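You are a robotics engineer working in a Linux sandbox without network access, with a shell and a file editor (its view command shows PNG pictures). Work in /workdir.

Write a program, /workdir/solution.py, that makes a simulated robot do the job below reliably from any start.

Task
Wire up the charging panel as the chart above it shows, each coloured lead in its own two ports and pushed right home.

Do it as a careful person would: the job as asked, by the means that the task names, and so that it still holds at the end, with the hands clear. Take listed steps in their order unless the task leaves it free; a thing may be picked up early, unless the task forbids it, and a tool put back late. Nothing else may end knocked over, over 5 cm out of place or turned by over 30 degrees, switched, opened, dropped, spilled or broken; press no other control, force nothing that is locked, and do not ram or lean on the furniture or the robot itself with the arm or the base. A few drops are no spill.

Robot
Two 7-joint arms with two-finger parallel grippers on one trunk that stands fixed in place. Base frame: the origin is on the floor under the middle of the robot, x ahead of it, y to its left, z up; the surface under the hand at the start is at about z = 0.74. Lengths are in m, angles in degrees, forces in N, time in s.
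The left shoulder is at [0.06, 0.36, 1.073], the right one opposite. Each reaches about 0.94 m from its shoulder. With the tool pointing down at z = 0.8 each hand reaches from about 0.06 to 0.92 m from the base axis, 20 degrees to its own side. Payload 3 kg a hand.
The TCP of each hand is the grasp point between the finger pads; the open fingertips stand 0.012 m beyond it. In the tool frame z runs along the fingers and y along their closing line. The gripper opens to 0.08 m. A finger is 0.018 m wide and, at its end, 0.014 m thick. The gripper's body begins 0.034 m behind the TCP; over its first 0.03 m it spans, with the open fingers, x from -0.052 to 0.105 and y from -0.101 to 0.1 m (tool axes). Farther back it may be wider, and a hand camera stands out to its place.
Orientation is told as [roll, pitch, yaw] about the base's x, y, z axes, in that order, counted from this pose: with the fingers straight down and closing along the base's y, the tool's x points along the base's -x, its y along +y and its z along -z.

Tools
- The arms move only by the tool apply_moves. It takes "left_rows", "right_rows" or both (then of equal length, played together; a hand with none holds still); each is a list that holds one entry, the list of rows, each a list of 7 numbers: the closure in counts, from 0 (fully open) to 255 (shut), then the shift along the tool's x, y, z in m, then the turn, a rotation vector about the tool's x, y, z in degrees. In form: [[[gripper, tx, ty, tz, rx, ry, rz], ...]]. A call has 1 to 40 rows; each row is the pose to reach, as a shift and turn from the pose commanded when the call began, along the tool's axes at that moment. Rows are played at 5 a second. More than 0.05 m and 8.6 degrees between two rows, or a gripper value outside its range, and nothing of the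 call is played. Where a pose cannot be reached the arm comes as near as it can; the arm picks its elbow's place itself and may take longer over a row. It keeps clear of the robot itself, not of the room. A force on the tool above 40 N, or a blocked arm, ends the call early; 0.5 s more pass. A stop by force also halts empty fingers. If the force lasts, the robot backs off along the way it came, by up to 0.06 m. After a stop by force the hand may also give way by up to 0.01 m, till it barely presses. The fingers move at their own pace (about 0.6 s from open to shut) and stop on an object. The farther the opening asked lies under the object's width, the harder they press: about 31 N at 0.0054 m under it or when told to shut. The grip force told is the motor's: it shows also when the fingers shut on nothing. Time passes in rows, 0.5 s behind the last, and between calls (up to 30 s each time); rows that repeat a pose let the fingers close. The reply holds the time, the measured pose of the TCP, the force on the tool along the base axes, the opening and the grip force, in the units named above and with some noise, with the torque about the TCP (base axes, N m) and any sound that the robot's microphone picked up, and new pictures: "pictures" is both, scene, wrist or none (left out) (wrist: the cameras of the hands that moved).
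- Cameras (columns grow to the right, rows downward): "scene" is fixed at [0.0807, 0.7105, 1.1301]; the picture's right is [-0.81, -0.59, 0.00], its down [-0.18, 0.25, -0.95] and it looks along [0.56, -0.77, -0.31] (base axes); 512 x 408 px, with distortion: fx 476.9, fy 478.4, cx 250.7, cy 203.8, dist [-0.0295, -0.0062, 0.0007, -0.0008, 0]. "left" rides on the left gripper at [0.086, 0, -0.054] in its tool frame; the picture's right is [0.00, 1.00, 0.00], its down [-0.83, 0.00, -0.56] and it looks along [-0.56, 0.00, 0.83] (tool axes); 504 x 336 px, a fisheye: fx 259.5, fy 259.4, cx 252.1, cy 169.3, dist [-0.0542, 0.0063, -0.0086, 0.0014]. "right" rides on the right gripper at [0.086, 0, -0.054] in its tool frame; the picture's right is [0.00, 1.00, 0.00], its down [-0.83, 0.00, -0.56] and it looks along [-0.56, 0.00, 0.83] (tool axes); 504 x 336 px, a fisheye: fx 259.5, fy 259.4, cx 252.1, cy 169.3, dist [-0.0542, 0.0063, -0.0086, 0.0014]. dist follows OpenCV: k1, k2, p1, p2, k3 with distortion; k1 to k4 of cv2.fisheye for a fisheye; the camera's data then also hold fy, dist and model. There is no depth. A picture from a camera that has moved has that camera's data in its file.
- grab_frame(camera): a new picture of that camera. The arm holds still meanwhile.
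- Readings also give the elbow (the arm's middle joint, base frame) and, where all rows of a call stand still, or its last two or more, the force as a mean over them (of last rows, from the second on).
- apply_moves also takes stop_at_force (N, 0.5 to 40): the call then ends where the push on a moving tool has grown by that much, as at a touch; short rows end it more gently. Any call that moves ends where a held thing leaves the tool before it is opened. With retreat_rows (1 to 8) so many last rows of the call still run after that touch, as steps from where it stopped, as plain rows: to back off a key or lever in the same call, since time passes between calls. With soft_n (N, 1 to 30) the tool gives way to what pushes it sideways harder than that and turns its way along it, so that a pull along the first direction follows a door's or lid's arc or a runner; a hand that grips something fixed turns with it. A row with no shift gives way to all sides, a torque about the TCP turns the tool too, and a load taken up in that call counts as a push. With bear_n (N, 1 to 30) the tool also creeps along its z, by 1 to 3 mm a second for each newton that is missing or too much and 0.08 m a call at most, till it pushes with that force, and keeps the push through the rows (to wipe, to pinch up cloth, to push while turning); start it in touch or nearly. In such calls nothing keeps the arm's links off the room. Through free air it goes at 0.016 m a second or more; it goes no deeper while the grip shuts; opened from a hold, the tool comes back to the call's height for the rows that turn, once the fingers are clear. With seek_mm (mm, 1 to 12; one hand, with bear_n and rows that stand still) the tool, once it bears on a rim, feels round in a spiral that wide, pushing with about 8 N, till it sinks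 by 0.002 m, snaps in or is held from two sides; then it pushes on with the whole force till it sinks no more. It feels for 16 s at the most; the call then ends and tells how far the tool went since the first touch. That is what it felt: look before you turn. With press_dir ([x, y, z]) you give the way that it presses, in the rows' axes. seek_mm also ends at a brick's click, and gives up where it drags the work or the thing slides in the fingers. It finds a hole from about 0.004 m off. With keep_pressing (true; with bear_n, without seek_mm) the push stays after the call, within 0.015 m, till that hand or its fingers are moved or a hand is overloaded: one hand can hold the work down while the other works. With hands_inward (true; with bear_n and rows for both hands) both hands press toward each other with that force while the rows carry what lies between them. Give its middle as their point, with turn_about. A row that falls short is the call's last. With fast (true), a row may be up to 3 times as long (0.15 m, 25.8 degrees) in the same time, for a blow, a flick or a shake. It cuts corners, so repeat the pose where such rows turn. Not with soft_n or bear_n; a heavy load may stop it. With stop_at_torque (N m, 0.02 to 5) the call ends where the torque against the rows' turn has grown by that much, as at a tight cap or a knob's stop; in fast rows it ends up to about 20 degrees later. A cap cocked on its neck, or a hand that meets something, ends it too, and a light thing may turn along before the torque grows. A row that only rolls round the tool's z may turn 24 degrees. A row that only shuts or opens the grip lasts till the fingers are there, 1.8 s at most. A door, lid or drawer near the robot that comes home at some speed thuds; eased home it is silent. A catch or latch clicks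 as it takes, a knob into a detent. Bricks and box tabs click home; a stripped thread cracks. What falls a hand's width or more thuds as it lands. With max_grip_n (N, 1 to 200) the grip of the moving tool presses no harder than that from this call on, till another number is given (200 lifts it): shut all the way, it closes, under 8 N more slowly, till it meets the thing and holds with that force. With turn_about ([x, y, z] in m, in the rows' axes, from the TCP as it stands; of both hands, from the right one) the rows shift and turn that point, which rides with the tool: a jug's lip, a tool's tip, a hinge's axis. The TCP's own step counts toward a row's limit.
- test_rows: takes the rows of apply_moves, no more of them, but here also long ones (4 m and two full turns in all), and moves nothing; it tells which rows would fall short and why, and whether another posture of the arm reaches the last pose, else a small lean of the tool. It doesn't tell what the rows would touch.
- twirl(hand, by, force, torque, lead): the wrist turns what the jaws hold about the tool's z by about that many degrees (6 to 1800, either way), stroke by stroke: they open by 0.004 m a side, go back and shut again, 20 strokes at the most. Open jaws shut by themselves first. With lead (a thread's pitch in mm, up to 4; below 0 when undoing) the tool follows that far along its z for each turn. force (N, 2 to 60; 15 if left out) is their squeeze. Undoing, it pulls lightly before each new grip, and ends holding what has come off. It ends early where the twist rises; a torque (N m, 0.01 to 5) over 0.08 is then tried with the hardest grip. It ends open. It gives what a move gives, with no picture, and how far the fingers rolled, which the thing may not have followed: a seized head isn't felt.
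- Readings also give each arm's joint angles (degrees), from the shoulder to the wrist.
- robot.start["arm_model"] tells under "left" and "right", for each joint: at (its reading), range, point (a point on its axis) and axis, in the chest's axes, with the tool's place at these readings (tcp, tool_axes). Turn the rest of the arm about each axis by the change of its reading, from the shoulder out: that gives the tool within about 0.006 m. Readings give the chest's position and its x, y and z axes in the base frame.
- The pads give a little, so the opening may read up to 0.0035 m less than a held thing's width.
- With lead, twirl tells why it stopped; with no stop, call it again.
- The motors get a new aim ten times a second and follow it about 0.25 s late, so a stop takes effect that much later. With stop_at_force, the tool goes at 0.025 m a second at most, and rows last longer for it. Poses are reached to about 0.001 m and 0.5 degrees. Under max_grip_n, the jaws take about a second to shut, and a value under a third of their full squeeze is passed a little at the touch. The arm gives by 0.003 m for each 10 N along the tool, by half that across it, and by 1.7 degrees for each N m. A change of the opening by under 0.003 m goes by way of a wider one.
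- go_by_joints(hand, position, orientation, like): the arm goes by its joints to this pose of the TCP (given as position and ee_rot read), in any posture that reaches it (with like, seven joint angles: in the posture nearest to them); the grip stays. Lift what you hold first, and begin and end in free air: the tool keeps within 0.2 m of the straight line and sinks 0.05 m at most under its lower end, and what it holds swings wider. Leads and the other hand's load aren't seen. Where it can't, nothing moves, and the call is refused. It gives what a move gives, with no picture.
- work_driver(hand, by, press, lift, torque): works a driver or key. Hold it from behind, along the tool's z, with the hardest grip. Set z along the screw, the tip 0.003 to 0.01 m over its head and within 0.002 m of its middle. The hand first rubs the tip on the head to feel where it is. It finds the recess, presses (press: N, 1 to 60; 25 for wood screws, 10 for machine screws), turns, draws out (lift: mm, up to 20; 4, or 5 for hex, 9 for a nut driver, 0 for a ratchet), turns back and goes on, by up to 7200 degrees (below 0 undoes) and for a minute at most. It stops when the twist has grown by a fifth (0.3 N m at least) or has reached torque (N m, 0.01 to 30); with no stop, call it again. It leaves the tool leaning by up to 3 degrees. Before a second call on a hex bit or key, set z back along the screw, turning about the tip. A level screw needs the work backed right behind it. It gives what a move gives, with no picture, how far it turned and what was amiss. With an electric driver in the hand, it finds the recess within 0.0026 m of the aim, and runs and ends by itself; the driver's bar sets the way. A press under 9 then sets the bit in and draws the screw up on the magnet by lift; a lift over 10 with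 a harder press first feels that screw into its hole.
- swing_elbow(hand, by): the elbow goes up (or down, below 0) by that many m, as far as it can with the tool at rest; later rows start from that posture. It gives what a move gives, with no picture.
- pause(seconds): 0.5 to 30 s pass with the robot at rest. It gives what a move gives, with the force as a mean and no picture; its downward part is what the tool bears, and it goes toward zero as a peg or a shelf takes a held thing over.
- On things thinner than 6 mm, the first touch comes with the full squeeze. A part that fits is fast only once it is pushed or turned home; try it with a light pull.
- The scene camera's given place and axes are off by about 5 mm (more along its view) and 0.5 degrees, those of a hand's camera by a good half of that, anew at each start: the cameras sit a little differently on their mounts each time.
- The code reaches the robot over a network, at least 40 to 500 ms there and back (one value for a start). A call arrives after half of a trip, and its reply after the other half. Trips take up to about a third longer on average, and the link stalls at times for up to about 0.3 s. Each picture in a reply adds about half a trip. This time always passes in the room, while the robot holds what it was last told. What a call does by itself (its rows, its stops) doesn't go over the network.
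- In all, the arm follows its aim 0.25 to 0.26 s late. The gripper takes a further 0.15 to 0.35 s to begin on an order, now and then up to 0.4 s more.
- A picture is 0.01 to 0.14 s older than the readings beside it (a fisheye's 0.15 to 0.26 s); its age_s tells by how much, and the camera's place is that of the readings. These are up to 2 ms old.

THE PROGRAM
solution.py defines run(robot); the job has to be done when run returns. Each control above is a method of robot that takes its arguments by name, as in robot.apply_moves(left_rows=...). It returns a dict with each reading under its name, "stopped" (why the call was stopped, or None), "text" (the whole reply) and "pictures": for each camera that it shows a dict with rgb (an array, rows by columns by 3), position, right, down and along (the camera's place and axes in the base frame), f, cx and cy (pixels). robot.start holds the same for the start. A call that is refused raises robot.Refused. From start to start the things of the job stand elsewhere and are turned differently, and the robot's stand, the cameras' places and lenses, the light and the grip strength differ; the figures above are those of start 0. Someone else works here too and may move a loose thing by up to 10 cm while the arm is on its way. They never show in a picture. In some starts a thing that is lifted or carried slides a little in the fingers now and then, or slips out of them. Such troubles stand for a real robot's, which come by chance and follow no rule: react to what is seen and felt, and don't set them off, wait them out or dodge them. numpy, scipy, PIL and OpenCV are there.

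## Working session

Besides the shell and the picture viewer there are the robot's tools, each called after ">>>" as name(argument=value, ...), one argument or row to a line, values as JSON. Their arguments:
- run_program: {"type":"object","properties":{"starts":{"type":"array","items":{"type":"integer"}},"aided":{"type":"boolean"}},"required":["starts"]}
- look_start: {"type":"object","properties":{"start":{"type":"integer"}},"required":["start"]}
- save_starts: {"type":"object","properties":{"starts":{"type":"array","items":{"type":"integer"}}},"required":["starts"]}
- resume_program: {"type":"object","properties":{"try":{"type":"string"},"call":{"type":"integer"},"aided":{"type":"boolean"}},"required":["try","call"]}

Start 0 reads:
time_s: 0.0
left_position: [0.5685, 0.2845, 1.0722]
left_ee_rot: [0.0, 0.0, 0.0]
left_wrist_force: [-0.4, 0.1, 0.6]
left_wrist_torque: [-0.01, -0.01, -0.01]
left_width: 0.0799
left_gripper_force: 0.0
left_joint angles: [5.3, -5.6, 3.1, 125.0, 0.3, 60.7, 8.2]
left_elbow: [0.1065, 0.3513, 1.3943]
right_position: [0.5759, -0.1657, 1.1366]
right_ee_rot: [0.0, 0.0, 0.0]
right_wrist_force: [0.3, 0.7, -0.1]
right_wrist_torque: [-0.02, -0.05, 0.0]
right_width: 0.08
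right_gripper_force: 0.0
right_joint angles: [13.9, -1.7, 6.6, 110.7, 0.2, 70.9, 20.5]
right_elbow: [0.127, -0.3338, 1.3903]
chest position: [-0.0, 0.0002, 1.0732]
chest axes: [[1.0, 0.0004, 0.0], [-0.0004, 1.0, 0.0], [0.0, 0.0, 1.0]]
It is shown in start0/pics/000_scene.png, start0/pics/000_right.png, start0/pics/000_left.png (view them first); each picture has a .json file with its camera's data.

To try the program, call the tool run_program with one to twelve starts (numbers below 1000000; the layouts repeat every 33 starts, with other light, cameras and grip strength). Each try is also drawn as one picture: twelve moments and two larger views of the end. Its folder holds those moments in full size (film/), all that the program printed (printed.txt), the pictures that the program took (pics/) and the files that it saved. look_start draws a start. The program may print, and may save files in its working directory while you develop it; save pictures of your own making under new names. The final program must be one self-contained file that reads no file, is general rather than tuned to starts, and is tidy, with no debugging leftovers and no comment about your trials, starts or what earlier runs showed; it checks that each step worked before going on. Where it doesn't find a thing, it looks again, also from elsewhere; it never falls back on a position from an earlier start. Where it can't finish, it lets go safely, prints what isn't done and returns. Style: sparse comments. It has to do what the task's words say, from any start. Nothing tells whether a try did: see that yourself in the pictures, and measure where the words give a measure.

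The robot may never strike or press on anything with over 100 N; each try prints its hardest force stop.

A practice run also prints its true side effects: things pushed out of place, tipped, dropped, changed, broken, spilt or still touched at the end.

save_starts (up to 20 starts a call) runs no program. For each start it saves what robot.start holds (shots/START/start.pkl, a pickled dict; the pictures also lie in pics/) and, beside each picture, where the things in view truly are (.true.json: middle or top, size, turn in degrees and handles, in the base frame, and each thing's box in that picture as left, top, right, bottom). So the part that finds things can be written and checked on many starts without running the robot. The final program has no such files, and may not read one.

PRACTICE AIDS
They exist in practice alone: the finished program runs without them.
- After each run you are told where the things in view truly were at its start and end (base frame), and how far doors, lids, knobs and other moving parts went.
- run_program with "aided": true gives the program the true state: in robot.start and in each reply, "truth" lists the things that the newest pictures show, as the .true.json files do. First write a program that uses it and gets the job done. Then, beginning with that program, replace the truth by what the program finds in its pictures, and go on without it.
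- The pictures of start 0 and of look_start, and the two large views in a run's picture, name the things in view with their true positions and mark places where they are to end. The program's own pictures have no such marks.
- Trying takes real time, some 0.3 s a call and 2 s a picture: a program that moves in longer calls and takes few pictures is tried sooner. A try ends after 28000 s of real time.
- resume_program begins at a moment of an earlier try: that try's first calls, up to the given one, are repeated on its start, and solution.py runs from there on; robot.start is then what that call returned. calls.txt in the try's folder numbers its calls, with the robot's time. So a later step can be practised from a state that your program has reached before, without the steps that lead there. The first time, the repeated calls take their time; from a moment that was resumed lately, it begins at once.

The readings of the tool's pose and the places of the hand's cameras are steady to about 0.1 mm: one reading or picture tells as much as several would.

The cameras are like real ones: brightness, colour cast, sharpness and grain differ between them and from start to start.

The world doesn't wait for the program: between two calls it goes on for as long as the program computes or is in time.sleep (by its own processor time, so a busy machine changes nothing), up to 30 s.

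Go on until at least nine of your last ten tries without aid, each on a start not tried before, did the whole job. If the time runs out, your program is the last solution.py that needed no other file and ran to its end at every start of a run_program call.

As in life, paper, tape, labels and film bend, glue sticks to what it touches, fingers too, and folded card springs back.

```bash
cd /workdir; ls -laR . | head -50; cat start0/pics/*.json; nproc; python3 -c "import cv2, scipy, numpy; print(cv2.__version__, scipy.__version__, numpy.__version__)"
```

```text
.:
total 16
drwxr-xr-x  4 agent agent 4096 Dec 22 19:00 .
drwxr-xr-x 22 root  root  4096 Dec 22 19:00 ..
drwxr-xr-x  2 agent agent 4096 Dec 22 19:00 pics
drwxr-xr-x  3 agent agent 4096 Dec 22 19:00 start0

./pics:
total 8
drwxr-xr-x 2 agent agent 4096 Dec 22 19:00 .
drwxr-xr-x 4 agent agent 4096 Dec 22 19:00 ..

./start0:
total 12
drwxr-xr-x 3 agent agent 4096 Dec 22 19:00 .
drwxr-xr-x 4 agent agent 4096 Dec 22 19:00 ..
drwxr-xr-x 2 agent agent 4096 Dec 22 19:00 pics

./start0/pics:
total 816
drwxr-xr-x 2 agent agent   4096 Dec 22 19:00 .
drwxr-xr-x 3 agent agent   4096 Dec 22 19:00 ..
-rw-r--r-- 1 agent agent    273 Jan  1  1970 000_left.json
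-rw-r--r-- 1 agent agent 239411 Jan  1  1970 000_left.png
-rw-r--r-- 1 agent agent    271 Jan  1  1970 000_right.json
-rw-r--r-- 1 agent agent 257084 Jan  1  1970 000_right.png
-rw-r--r-- 1 agent agent    277 Jan  1  1970 000_scene.json
-rw-r--r-- 1 agent agent 314706 Jan  1  1970 000_scene.png
{"position": [0.4819, 0.2848, 1.1264], "right": [-0.0011, 1.0, -0.0001], "down": [0.8259, 0.0009, 0.5638], "along": [0.5638, 0.0006, -0.8259], "f": 259.5, "cx": 252.1, "cy": 169.3, "fy": 259.4, "dist": [-0.0542, 0.0063, -0.0086, 0.0014], "model": "fisheye", "age_s": 0.226}{"position": [0.4893, -0.1661, 1.1899], "right": [-0.0009, 1.0, -0.0006], "down": [0.8257, 0.001, 0.5642], "along": [0.5642, -0.0, -0.8257], "f": 259.5, "cx": 252.1, "cy": 169.3, "fy": 259.4, "dist": [-0.0542, 0.0063, -0.0086, 0.0014], "model": "fisheye", "age_s": 0.229}{"position": [0.0807, 0.7105, 1.1301], "right": [-0.8087, -0.5882, 0.0], "down": [-0.1798, 0.2472, -0.9521], "along": [0.5601, -0.77, -0.3057], "f": 476.9, "cx": 250.7, "cy": 203.8, "fy": 478.4, "dist": [-0.0295, -0.0062, 0.0007, -0.0008, 0], "model": "radial", "age_s": 0.117}2
4.12.0 1.16.1 2.3.5
```

View /workdir/start0/pics/000_scene.png

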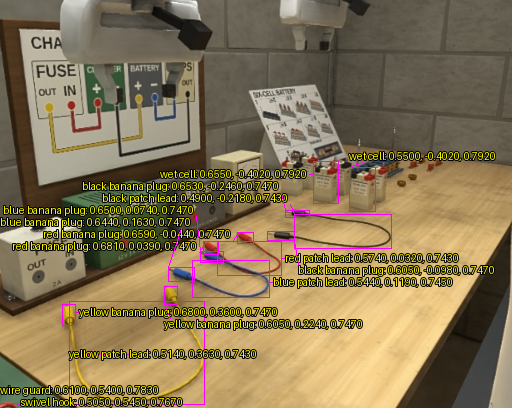

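View /workdir/start0/pics/000_right.png

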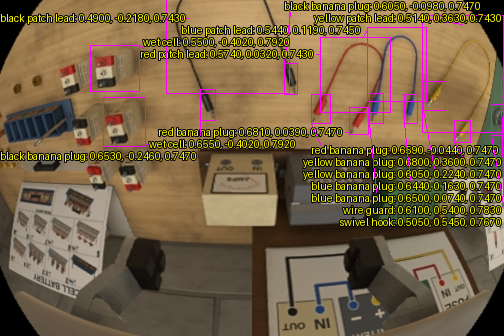

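View /workdir/start0/pics/000_left.png

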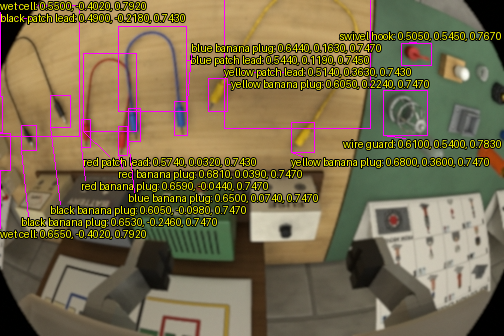

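>>> save_starts(
  starts=[0,1,2,3,4,5,6,7,8,9,10,11,12,13,14,15,16,17,18,19],
)

```text
shots/0: start.pkl, pics/000_scene.true.json, pics/000_right.true.json, pics/000_left.true.json
shots/1: start.pkl, pics/000_scene.true.json, pics/000_right.true.json, pics/000_left.true.json
shots/2: start.pkl, pics/000_scene.true.json, pics/000_right.true.json, pics/000_left.true.json
shots/3: start.pkl, pics/000_scene.true.json, pics/000_right.true.json, pics/000_left.true.json
shots/4: start.pkl, pics/000_scene.true.json, pics/000_right.true.json, pics/000_left.true.json
shots/5: start.pkl, pics/000_scene.true.json, pics/000_right.true.json, pics/000_left.true.json
shots/6: start.pkl, pics/000_scene.true.json, pics/000_right.true.json, pics/000_left.true.json
shots/7: start.pkl, pics/000_scene.true.json, pics/000_right.true.json, pics/000_left.true.json
shots/8: start.pkl, pics/000_scene.true.json, pics/000_right.true.json, pics/000_left.true.json
shots/9: start.pkl, pics/000_scene.true.json, pics/000_right.true.json, pics/000_left.true.json
shots/10: start.pkl, pics/000_scene.true.json, pics/000_right.true.json, pics/000_left.true.json
shots/11: start.pkl, pics/000_scene.true.json, pics/000_right.true.json, pics/000_left.true.json
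shots/12: start.pkl, pics/000_scene.true.json, pics/000_right.true.json, pics/000_left.true.json
shots/13: start.pkl, pics/000_scene.true.json, pics/000_right.true.json, pics/000_left.true.json
shots/14: start.pkl, pics/000_scene.true.json, pics/000_right.true.json, pics/000_left.true.json
shots/15: start.pkl, pics/000_scene.true.json, pics/000_right.true.json, pics/000_left.true.json
shots/16: start.pkl, pics/000_scene.true.json, pics/000_right.true.json, pics/000_left.true.json
shots/17: start.pkl, pics/000_scene.true.json, pics/000_right.true.json, pics/000_left.true.json
shots/18: start.pkl, pics/000_scene.true.json, pics/000_right.true.json, pics/000_left.true.json
shots/19: start.pkl, pics/000_scene.true.json, pics/000_right.true.json, pics/000_left.true.json
```

>>> save_starts(
  starts=[20,21,22,23,24,25,26,27,28,29,30,31,32],
)

```text
shots/20: start.pkl, pics/000_scene.true.json, pics/000_right.true.json, pics/000_left.true.json
shots/21: start.pkl, pics/000_scene.true.json, pics/000_right.true.json, pics/000_left.true.json
shots/22: start.pkl, pics/000_scene.true.json, pics/000_right.true.json, pics/000_left.true.json
shots/23: start.pkl, pics/000_scene.true.json, pics/000_right.true.json, pics/000_left.true.json
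shots/24: start.pkl, pics/000_scene.true.json, pics/000_right.true.json, pics/000_left.true.json
shots/25: start.pkl, pics/000_scene.true.json, pics/000_right.true.json, pics/000_left.true.json
shots/26: start.pkl, pics/000_scene.true.json, pics/000_right.true.json, pics/000_left.true.json
shots/27: start.pkl, pics/000_scene.true.json, pics/000_right.true.json, pics/000_left.true.json
shots/28: start.pkl, pics/000_scene.true.json, pics/000_right.true.json, pics/000_left.true.json
shots/29: start.pkl, pics/000_scene.true.json, pics/000_right.true.json, pics/000_left.true.json
shots/30: start.pkl, pics/000_scene.true.json, pics/000_right.true.json, pics/000_left.true.json
shots/31: start.pkl, pics/000_scene.true.json, pics/000_right.true.json, pics/000_left.true.json
shots/32: start.pkl, pics/000_scene.true.json, pics/000_right.true.json, pics/000_left.true.json
```

```bash
cd /workdir; ls -R shots/0; cat shots/0/pics/000_scene.true.json; echo; cat shots/0/pics/000_left.true.json; echo; python3 -c "
import pickle
d=pickle.load(open('shots/0/start.pkl','rb'))
for k,v in d.items():
    if k=='pictures':
        for c,p in v.items(): print(c,{a:(b if a!='rgb' else b.shape) for a,b in p.items()})
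    else: print(k,v)
"
```

```text
shots/0:
pics
start.pkl

shots/0/pics:
000_left.json
000_left.png
000_left.true.json
000_right.json
000_right.png
000_right.true.json
000_scene.json
000_scene.png
000_scene.true.json
{"time_s": 0.0, "things": [{"name": "red patch lead", "centre": [0.574, 0.032, 0.743], "corners": [[0.525, 0.02, 0.742], [0.628, -0.033, 0.747], [0.651, 0.051, 0.747], [0.546, 0.076, 0.742]], "top_z": 0.747, "box": [217, 241, 281, 275]}, {"name": "red banana plug", "centre": [0.681, 0.039, 0.747], "size": [0.015, 0.015, 0.05], "yaw": 69.0, "tilt": 90, "foot_top_z": [0.74, 0.755], "box": [203, 241, 218, 254]}, {"name": "red banana plug", "centre": [0.659, -0.044, 0.747], "size": [0.015, 0.015, 0.05], "yaw": 70.0, "tilt": 90, "foot_top_z": [0.74, 0.755], "box": [237, 232, 253, 243]}, {"name": "yellow patch lead", "centre": [0.514, 0.363, 0.743], "corners": [[0.435, 0.342, 0.742], [0.576, 0.24, 0.747], [0.651, 0.376, 0.747], [0.49, 0.44, 0.742]], "top_z": 0.747, "box": [69, 301, 204, 404]}, {"name": "yellow banana plug", "centre": [0.68, 0.36, 0.747], "size": [0.015, 0.015, 0.05], "yaw": 61.0, "tilt": 90, "foot_top_z": [0.739, 0.755], "box": [62, 304, 75, 325]}, {"name": "yellow banana plug", "centre": [0.605, 0.224, 0.747], "size": [0.015, 0.015, 0.05], "yaw": 61.0, "tilt": 90, "foot_top_z": [0.739, 0.755], "box": [164, 286, 177, 304]}, {"name": "blue patch lead", "centre": [0.544, 0.119, 0.745], "corners": [[0.5, 0.148, 0.742], [0.501, 0.092, 0.745], [0.617, 0.076, 0.747], [0.611, 0.163, 0.747]], "top_z": 0.747, "box": [192, 260, 269, 297]}, {"name": "blue banana plug", "centre": [0.644, 0.163, 0.747], "size": [0.015, 0.015, 0.05], "yaw": 90.0, "tilt": 90, "foot_top_z": [0.739, 0.755], "box": [168, 267, 194, 281]}, {"name": "blue banana plug", "centre": [0.65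, 0.074, 0.747], "size": [0.015, 0.015, 0.05], "yaw": 86.0, "tilt": 90, "foot_top_z": [0.739, 0.756], "box": [200, 251, 223, 262]}, {"name": "black patch lead", "centre": [0.49, -0.218, 0.743], "corners": [[0.414, -0.187, 0.742], [0.452, -0.289, 0.742], [0.622, -0.256, 0.747], [0.574, -0.108, 0.747]], "top_z": 0.747, "box": [294, 214, 391, 248]}, {"name": "black banana plug", "centre": [0.605, -0.098, 0.747], "size": [0.015, 0.015, 0.05], "yaw": 108.0, "tilt": 90, "foot_top_z": [0.739, 0.755], "box": [267, 231, 294, 240]}, {"name": "black banana plug", "centre": [0.653, -0.246, 0.747], "size": [0.015, 0.015, 0.05], "yaw": 108.0, "tilt": 90, "foot_top_z": [0.739, 0.755], "box": [285, 210, 309, 217]}, {"name": "wire guard", "centre": [0.61, 0.54, 0.783], "size": [0.057, 0.057, 0.087], "yaw": 90.0, "tilt": 0, "foot_top_z": [0.74, 0.827], "box": [-13, 376, -7, 404]}, {"name": "swivel hook", "centre": [0.505, 0.545, 0.767], "size": [0.029, 0.024, 0.055], "yaw": -90.0, "tilt": 0, "foot_top_z": [0.74, 0.795], "box": [-9, 403, 17, 415]}, {"name": "wet cell", "centre": [0.55, -0.402, 0.792], "size": [0.032, 0.052, 0.105], "yaw": -94.0, "tilt": 0, "foot_top_z": [0.74, 0.845], "box": [349, 167, 375, 211]}, {"name": "wet cell", "centre": [0.655, -0.402, 0.792], "size": [0.032, 0.052, 0.105], "yaw": -88.0, "tilt": 0, "foot_top_z": [0.74, 0.845], "box": [313, 161, 338, 203]}]}
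{"time_s": 0.0, "things": [{"name": "red patch lead", "centre": [0.574, 0.032, 0.743], "corners": [[0.525, 0.02, 0.742], [0.628, -0.033, 0.747], [0.651, 0.051, 0.747], [0.546, 0.076, 0.742]], "top_z": 0.747, "box": [83, 53, 136, 131]}, {"name": "red banana plug", "centre": [0.681, 0.039, 0.747], "size": [0.015, 0.015, 0.05], "yaw": 69.0, "tilt": 90, "foot_top_z": [0.74, 0.755], "box": [118, 126, 127, 155]}, {"name": "red banana plug", "centre": [0.659, -0.044, 0.747], "size": [0.015, 0.015, 0.05], "yaw": 70.0, "tilt": 90, "foot_top_z": [0.74, 0.755], "box": [81, 119, 90, 147]}, {"name": "yellow patch lead", "centre": [0.514, 0.363, 0.743], "corners": [[0.435, 0.342, 0.742], [0.576, 0.24, 0.747], [0.651, 0.376, 0.747], [0.49, 0.44, 0.742]], "top_z": 0.747, "box": [224, -13, 370, 128]}, {"name": "yellow banana plug", "centre": [0.68, 0.36, 0.747], "size": [0.015, 0.015, 0.05], "yaw": 61.0, "tilt": 90, "foot_top_z": [0.739, 0.755], "box": [291, 122, 314, 152]}, {"name": "yellow banana plug", "centre": [0.605, 0.224, 0.747], "size": [0.015, 0.015, 0.05], "yaw": 61.0, "tilt": 90, "foot_top_z": [0.739, 0.755], "box": [208, 78, 227, 111]}, {"name": "blue patch lead", "centre": [0.544, 0.119, 0.745], "corners": [[0.5, 0.148, 0.742], [0.501, 0.092, 0.745], [0.617, 0.076, 0.747], [0.611, 0.163, 0.747]], "top_z": 0.747, "box": [118, 26, 186, 111]}, {"name": "blue banana plug", "centre": [0.644, 0.163, 0.747], "size": [0.015, 0.015, 0.05], "yaw": 90.0, "tilt": 90, "foot_top_z": [0.739, 0.755], "box": [174, 101, 187, 135]}, {"name": "blue banana plug", "centre": [0.65, 0.074, 0.747], "size": [0.015, 0.015, 0.05], "yaw": 86.0, "tilt": 90, "foot_top_z": [0.739, 0.756], "box": [128, 108, 140, 141]}, {"name": "black patch lead", "centre": [0.49, -0.218, 0.743], "corners": [[0.414, -0.187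, 0.742], [0.452, -0.289, 0.742], [0.622, -0.256, 0.747], [0.574, -0.108, 0.747]], "top_z": 0.747, "box": [-10, 5, 79, 136]}, {"name": "black banana plug", "centre": [0.605, -0.098, 0.747], "size": [0.015, 0.015, 0.05], "yaw": 108.0, "tilt": 90, "foot_top_z": [0.739, 0.755], "box": [50, 95, 70, 127]}, {"name": "black banana plug", "centre": [0.653, -0.246, 0.747], "size": [0.015, 0.015, 0.05], "yaw": 108.0, "tilt": 90, "foot_top_z": [0.739, 0.755], "box": [21, 125, 36, 150]}, {"name": "wire guard", "centre": [0.61, 0.54, 0.783], "size": [0.057, 0.057, 0.087], "yaw": 90.0, "tilt": 0, "foot_top_z": [0.74, 0.827], "box": [383, 90, 427, 135]}, {"name": "swivel hook", "centre": [0.505, 0.545, 0.767], "size": [0.029, 0.024, 0.055], "yaw": -90.0, "tilt": 0, "foot_top_z": [0.74, 0.795], "box": [401, 43, 431, 65]}, {"name": "wet cell", "centre": [0.55, -0.402, 0.792], "size": [0.032, 0.052, 0.105], "yaw": -94.0, "tilt": 0, "foot_top_z": [0.74, 0.845], "box": [-19, 96, 2, 132]}, {"name": "wet cell", "centre": [0.655, -0.402, 0.792], "size": [0.032, 0.052, 0.105], "yaw": -88.0, "tilt": 0, "foot_top_z": [0.74, 0.845], "box": [-19, 133, 10, 170]}]}
stopped None
text time_s: 0.0
left_position: [0.5685, 0.2845, 1.0722]
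left_ee_rot: [0.0, 0.0, 0.0]
left_wrist_force: [-0.4, 0.1, 0.6]
left_wrist_torque: [-0.01, -0.01, -0.01]
left_width: 0.0799
left_gripper_force: 0.0
left_joint angles: [5.3, -5.6, 3.1, 125.0, 0.3, 60.7, 8.2]
left_elbow: [0.1065, 0.3513, 1.3943]
right_position: [0.5759, -0.1657, 1.1366]
right_ee_rot: [0.0, 0.0, 0.0]
right_wrist_force: [0.3, 0.7, -0.1]
right_wrist_torque: [-0.02, -0.05, 0.0]
right_width: 0.08
right_gripper_force: 0.0
right_joint angles: [13.9, -1.7, 6.6, 110.7, 0.2, 70.9, 20.5]
right_elbow: [0.127, -0.3338, 1.3903]
chest position: [-0.0, 0.0002, 1.0732]
chest axes: [[1.0, 0.0004, 0.0], [-0.0004, 1.0, 0.0], [0.0, 0.0, 1.0]]
time_s 0.0
left_position [0.5685, 0.2845, 1.0722]
left_ee_rot [0.0, 0.0, 0.0]
left_wrist_force [-0.4, 0.1, 0.6]
left_wrist_torque [-0.01, -0.01, -0.01]
left_width 0.0799
left_gripper_force 0.0
left_joint angles [5.3, -5.6, 3.1, 125.0, 0.3, 60.7, 8.2]
left_elbow [0.1065, 0.3513, 1.3943]
right_position [0.5759, -0.1657, 1.1366]
right_ee_rot [0.0, 0.0, 0.0]
right_wrist_force [0.3, 0.7, -0.1]
right_wrist_torque [-0.02, -0.05, 0.0]
right_width 0.08
right_gripper_force 0.0
right_joint angles [13.9, -1.7, 6.6, 110.7, 0.2, 70.9, 20.5]
right_elbow [0.127, -0.3338, 1.3903]
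chest position [-0.0, 0.0002, 1.0732]
chest axes [[1.0, 0.0004, 0.0], [-0.0004, 1.0, 0.0], [0.0, 0.0, 1.0]]
scene {'position': array([0.0807, 0.7105, 1.1301]), 'right': array([-0.8087, -0.5882,  0.    ]), 'down': array([-0.1798,  0.2472, -0.9521]), 'along': array([ 0.5601, -0.77  , -0.3057]), 'f': 476.9, 'cx': 250.7, 'cy': 203.8, 'fy': 478.4, 'dist': array([-0.0295, -0.0062,  0.0007, -0.0008,  0.    ]), 'model': 'radial', 'age_s': 0.117, 'rgb': (408, 512, 3)}
right {'position': array([ 0.4893, -0.1661,  1.1899]), 'right': array([-9.e-04,  1.e+00, -6.e-04]), 'down': array([0.8257, 0.001 , 0.5642]), 'along': array([ 0.5642, -0.    , -0.8257]), 'f': 259.5, 'cx': 252.1, 'cy': 169.3, 'fy': 259.4, 'dist': array([-0.0542,  0.0063, -0.0086,  0.0014]), 'model': 'fisheye', 'age_s': 0.229, 'rgb': (336, 504, 3)}
left {'position': array([0.4819, 0.2848, 1.1264]), 'right': array([-1.1e-03,  1.0e+00, -1.0e-04]), 'down': array([0.8259, 0.0009, 0.5638]), 'along': array([ 5.638e-01,  6.000e-04, -8.259e-01]), 'f': 259.5, 'cx': 252.1, 'cy': 169.3, 'fy': 259.4, 'dist': array([-0.0542,  0.0063, -0.0086,  0.0014]), 'model': 'fisheye', 'age_s': 0.226, 'rgb': (336, 504, 3)}
arm_model {'left': {'at': [5.31, -5.63, 3.07, 124.96, 0.34, 60.66, 8.22], 'range': [[-164.0, 164.0], [-99.0, 99.0], [-164.0, 164.0], [6.0, 174.0], [-164.0, 164.0], [-33.0, 179.0], [-209.0, 119.0]], 'point': [[0.06, 0.36, 0.0], [0.06, 0.36, 0.0], [0.0291, 0.3629, 0.3145], [0.1104, 0.3509, 0.3226], [0.4816, 0.2969, 0.2063], [0.4816, 0.2969, 0.2063], [0.5687, 0.2844, 0.0993]], 'axis': [[0.0, 0.0, -1.0], [0.0925, 0.9957, 0.0], [0.0976, -0.0091, -0.9952], [0.1454, 0.9894, 0.0053], [-0.8628, 0.1242, 0.49], [0.1425, 0.9898, 0.0], [0.0, 0.0, 1.0]], 'slides': [False, False, False, False, False, False, False], 'tcp': [0.5687, 0.2844, -0.0007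], 'tool_axes': [[-1.0, -0.0004, 0.0], [-0.0004, 1.0, 0.0], [0.0, 0.0, -1.0]]}, 'right': {'at': [13.94, -1.67, 6.61, 110.73, 0.15, 70.91, 20.49], 'range': [[-164.0, 164.0], [-99.0, 99.0], [-164.0, 164.0], [6.0, 174.0], [-164.0, 164.0], [-33.0, 179.0], [-209.0, 119.0]], 'point': [[0.06, -0.36, 0.0], [0.06, -0.36, 0.0], [0.0511, -0.3622, 0.3159], [0.1283, -0.3333, 0.3182], [0.4934, -0.1965, 0.2708], [0.4934, -0.1965, 0.2708], [0.5759, -0.1658, 0.1638]], 'axis': [[0.0, 0.0, 1.0], [-0.241, 0.9705, 0.0], [-0.0282, -0.007, 0.9996], [-0.3511, 0.9364, -0.0033], [0.8853, 0.3308, -0.3267], [-0.3502, 0.9367, -0.0008], [0.0006, -0.0006, -1.0]], 'slides': [False, False, False, False, False, False, False], 'tcp': [0.576, -0.1658, 0.0638], 'tool_axes': [[-1.0, -0.0002, -0.0006], [-0.0002, 1.0, -0.0006], [0.0006, -0.0006, -1.0]]}}
```

```bash
cd /workdir; mkdir -p v; cat > mont.py <<'E'
import sys, cv2, numpy as np
def mont(files, out, cols=3, scale=1.0, labels=None):
    ims=[cv2.imread(f) if isinstance(f,str) else f for f in files]
    ims=[cv2.resize(i,None,fx=scale,fy=scale,interpolation=cv2.INTER_CUBIC if scale>1 else cv2.INTER_AREA) for i in ims]
    h=max(i.shape[0] for i in ims); w=max(i.shape[1] for i in ims)
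    rows=(len(ims)+cols-1)//cols
    M=np.zeros((rows*h,cols*w,3),np.uint8)
    for k,i in enumerate(ims):
        if labels: cv2.putText(i,str(labels[k]),(3,14),0,0.5,(0,255,255),1)
        M[k//cols*h:k//cols*h+i.shape[0],k%cols*w:k%cols*w+i.shape[1]]=i
    cv2.imwrite(out,M)
if __name__=='__main__':
    mont(sys.argv[4:],sys.argv[1],int(sys.argv[2]),float(sys.argv[3]),[f.split('/')[-1] for f in sys.argv[4:]])
E
python3 -c "
from mont import *
mont(['shots/0/pics/000_scene.png'],'v/a.png',1,3)
mont(['shots/%d/pics/000_scene.png'%i for i in range(12)],'v/b.png',4,1,list(range(12)))
"
```

```text
(no output)
```

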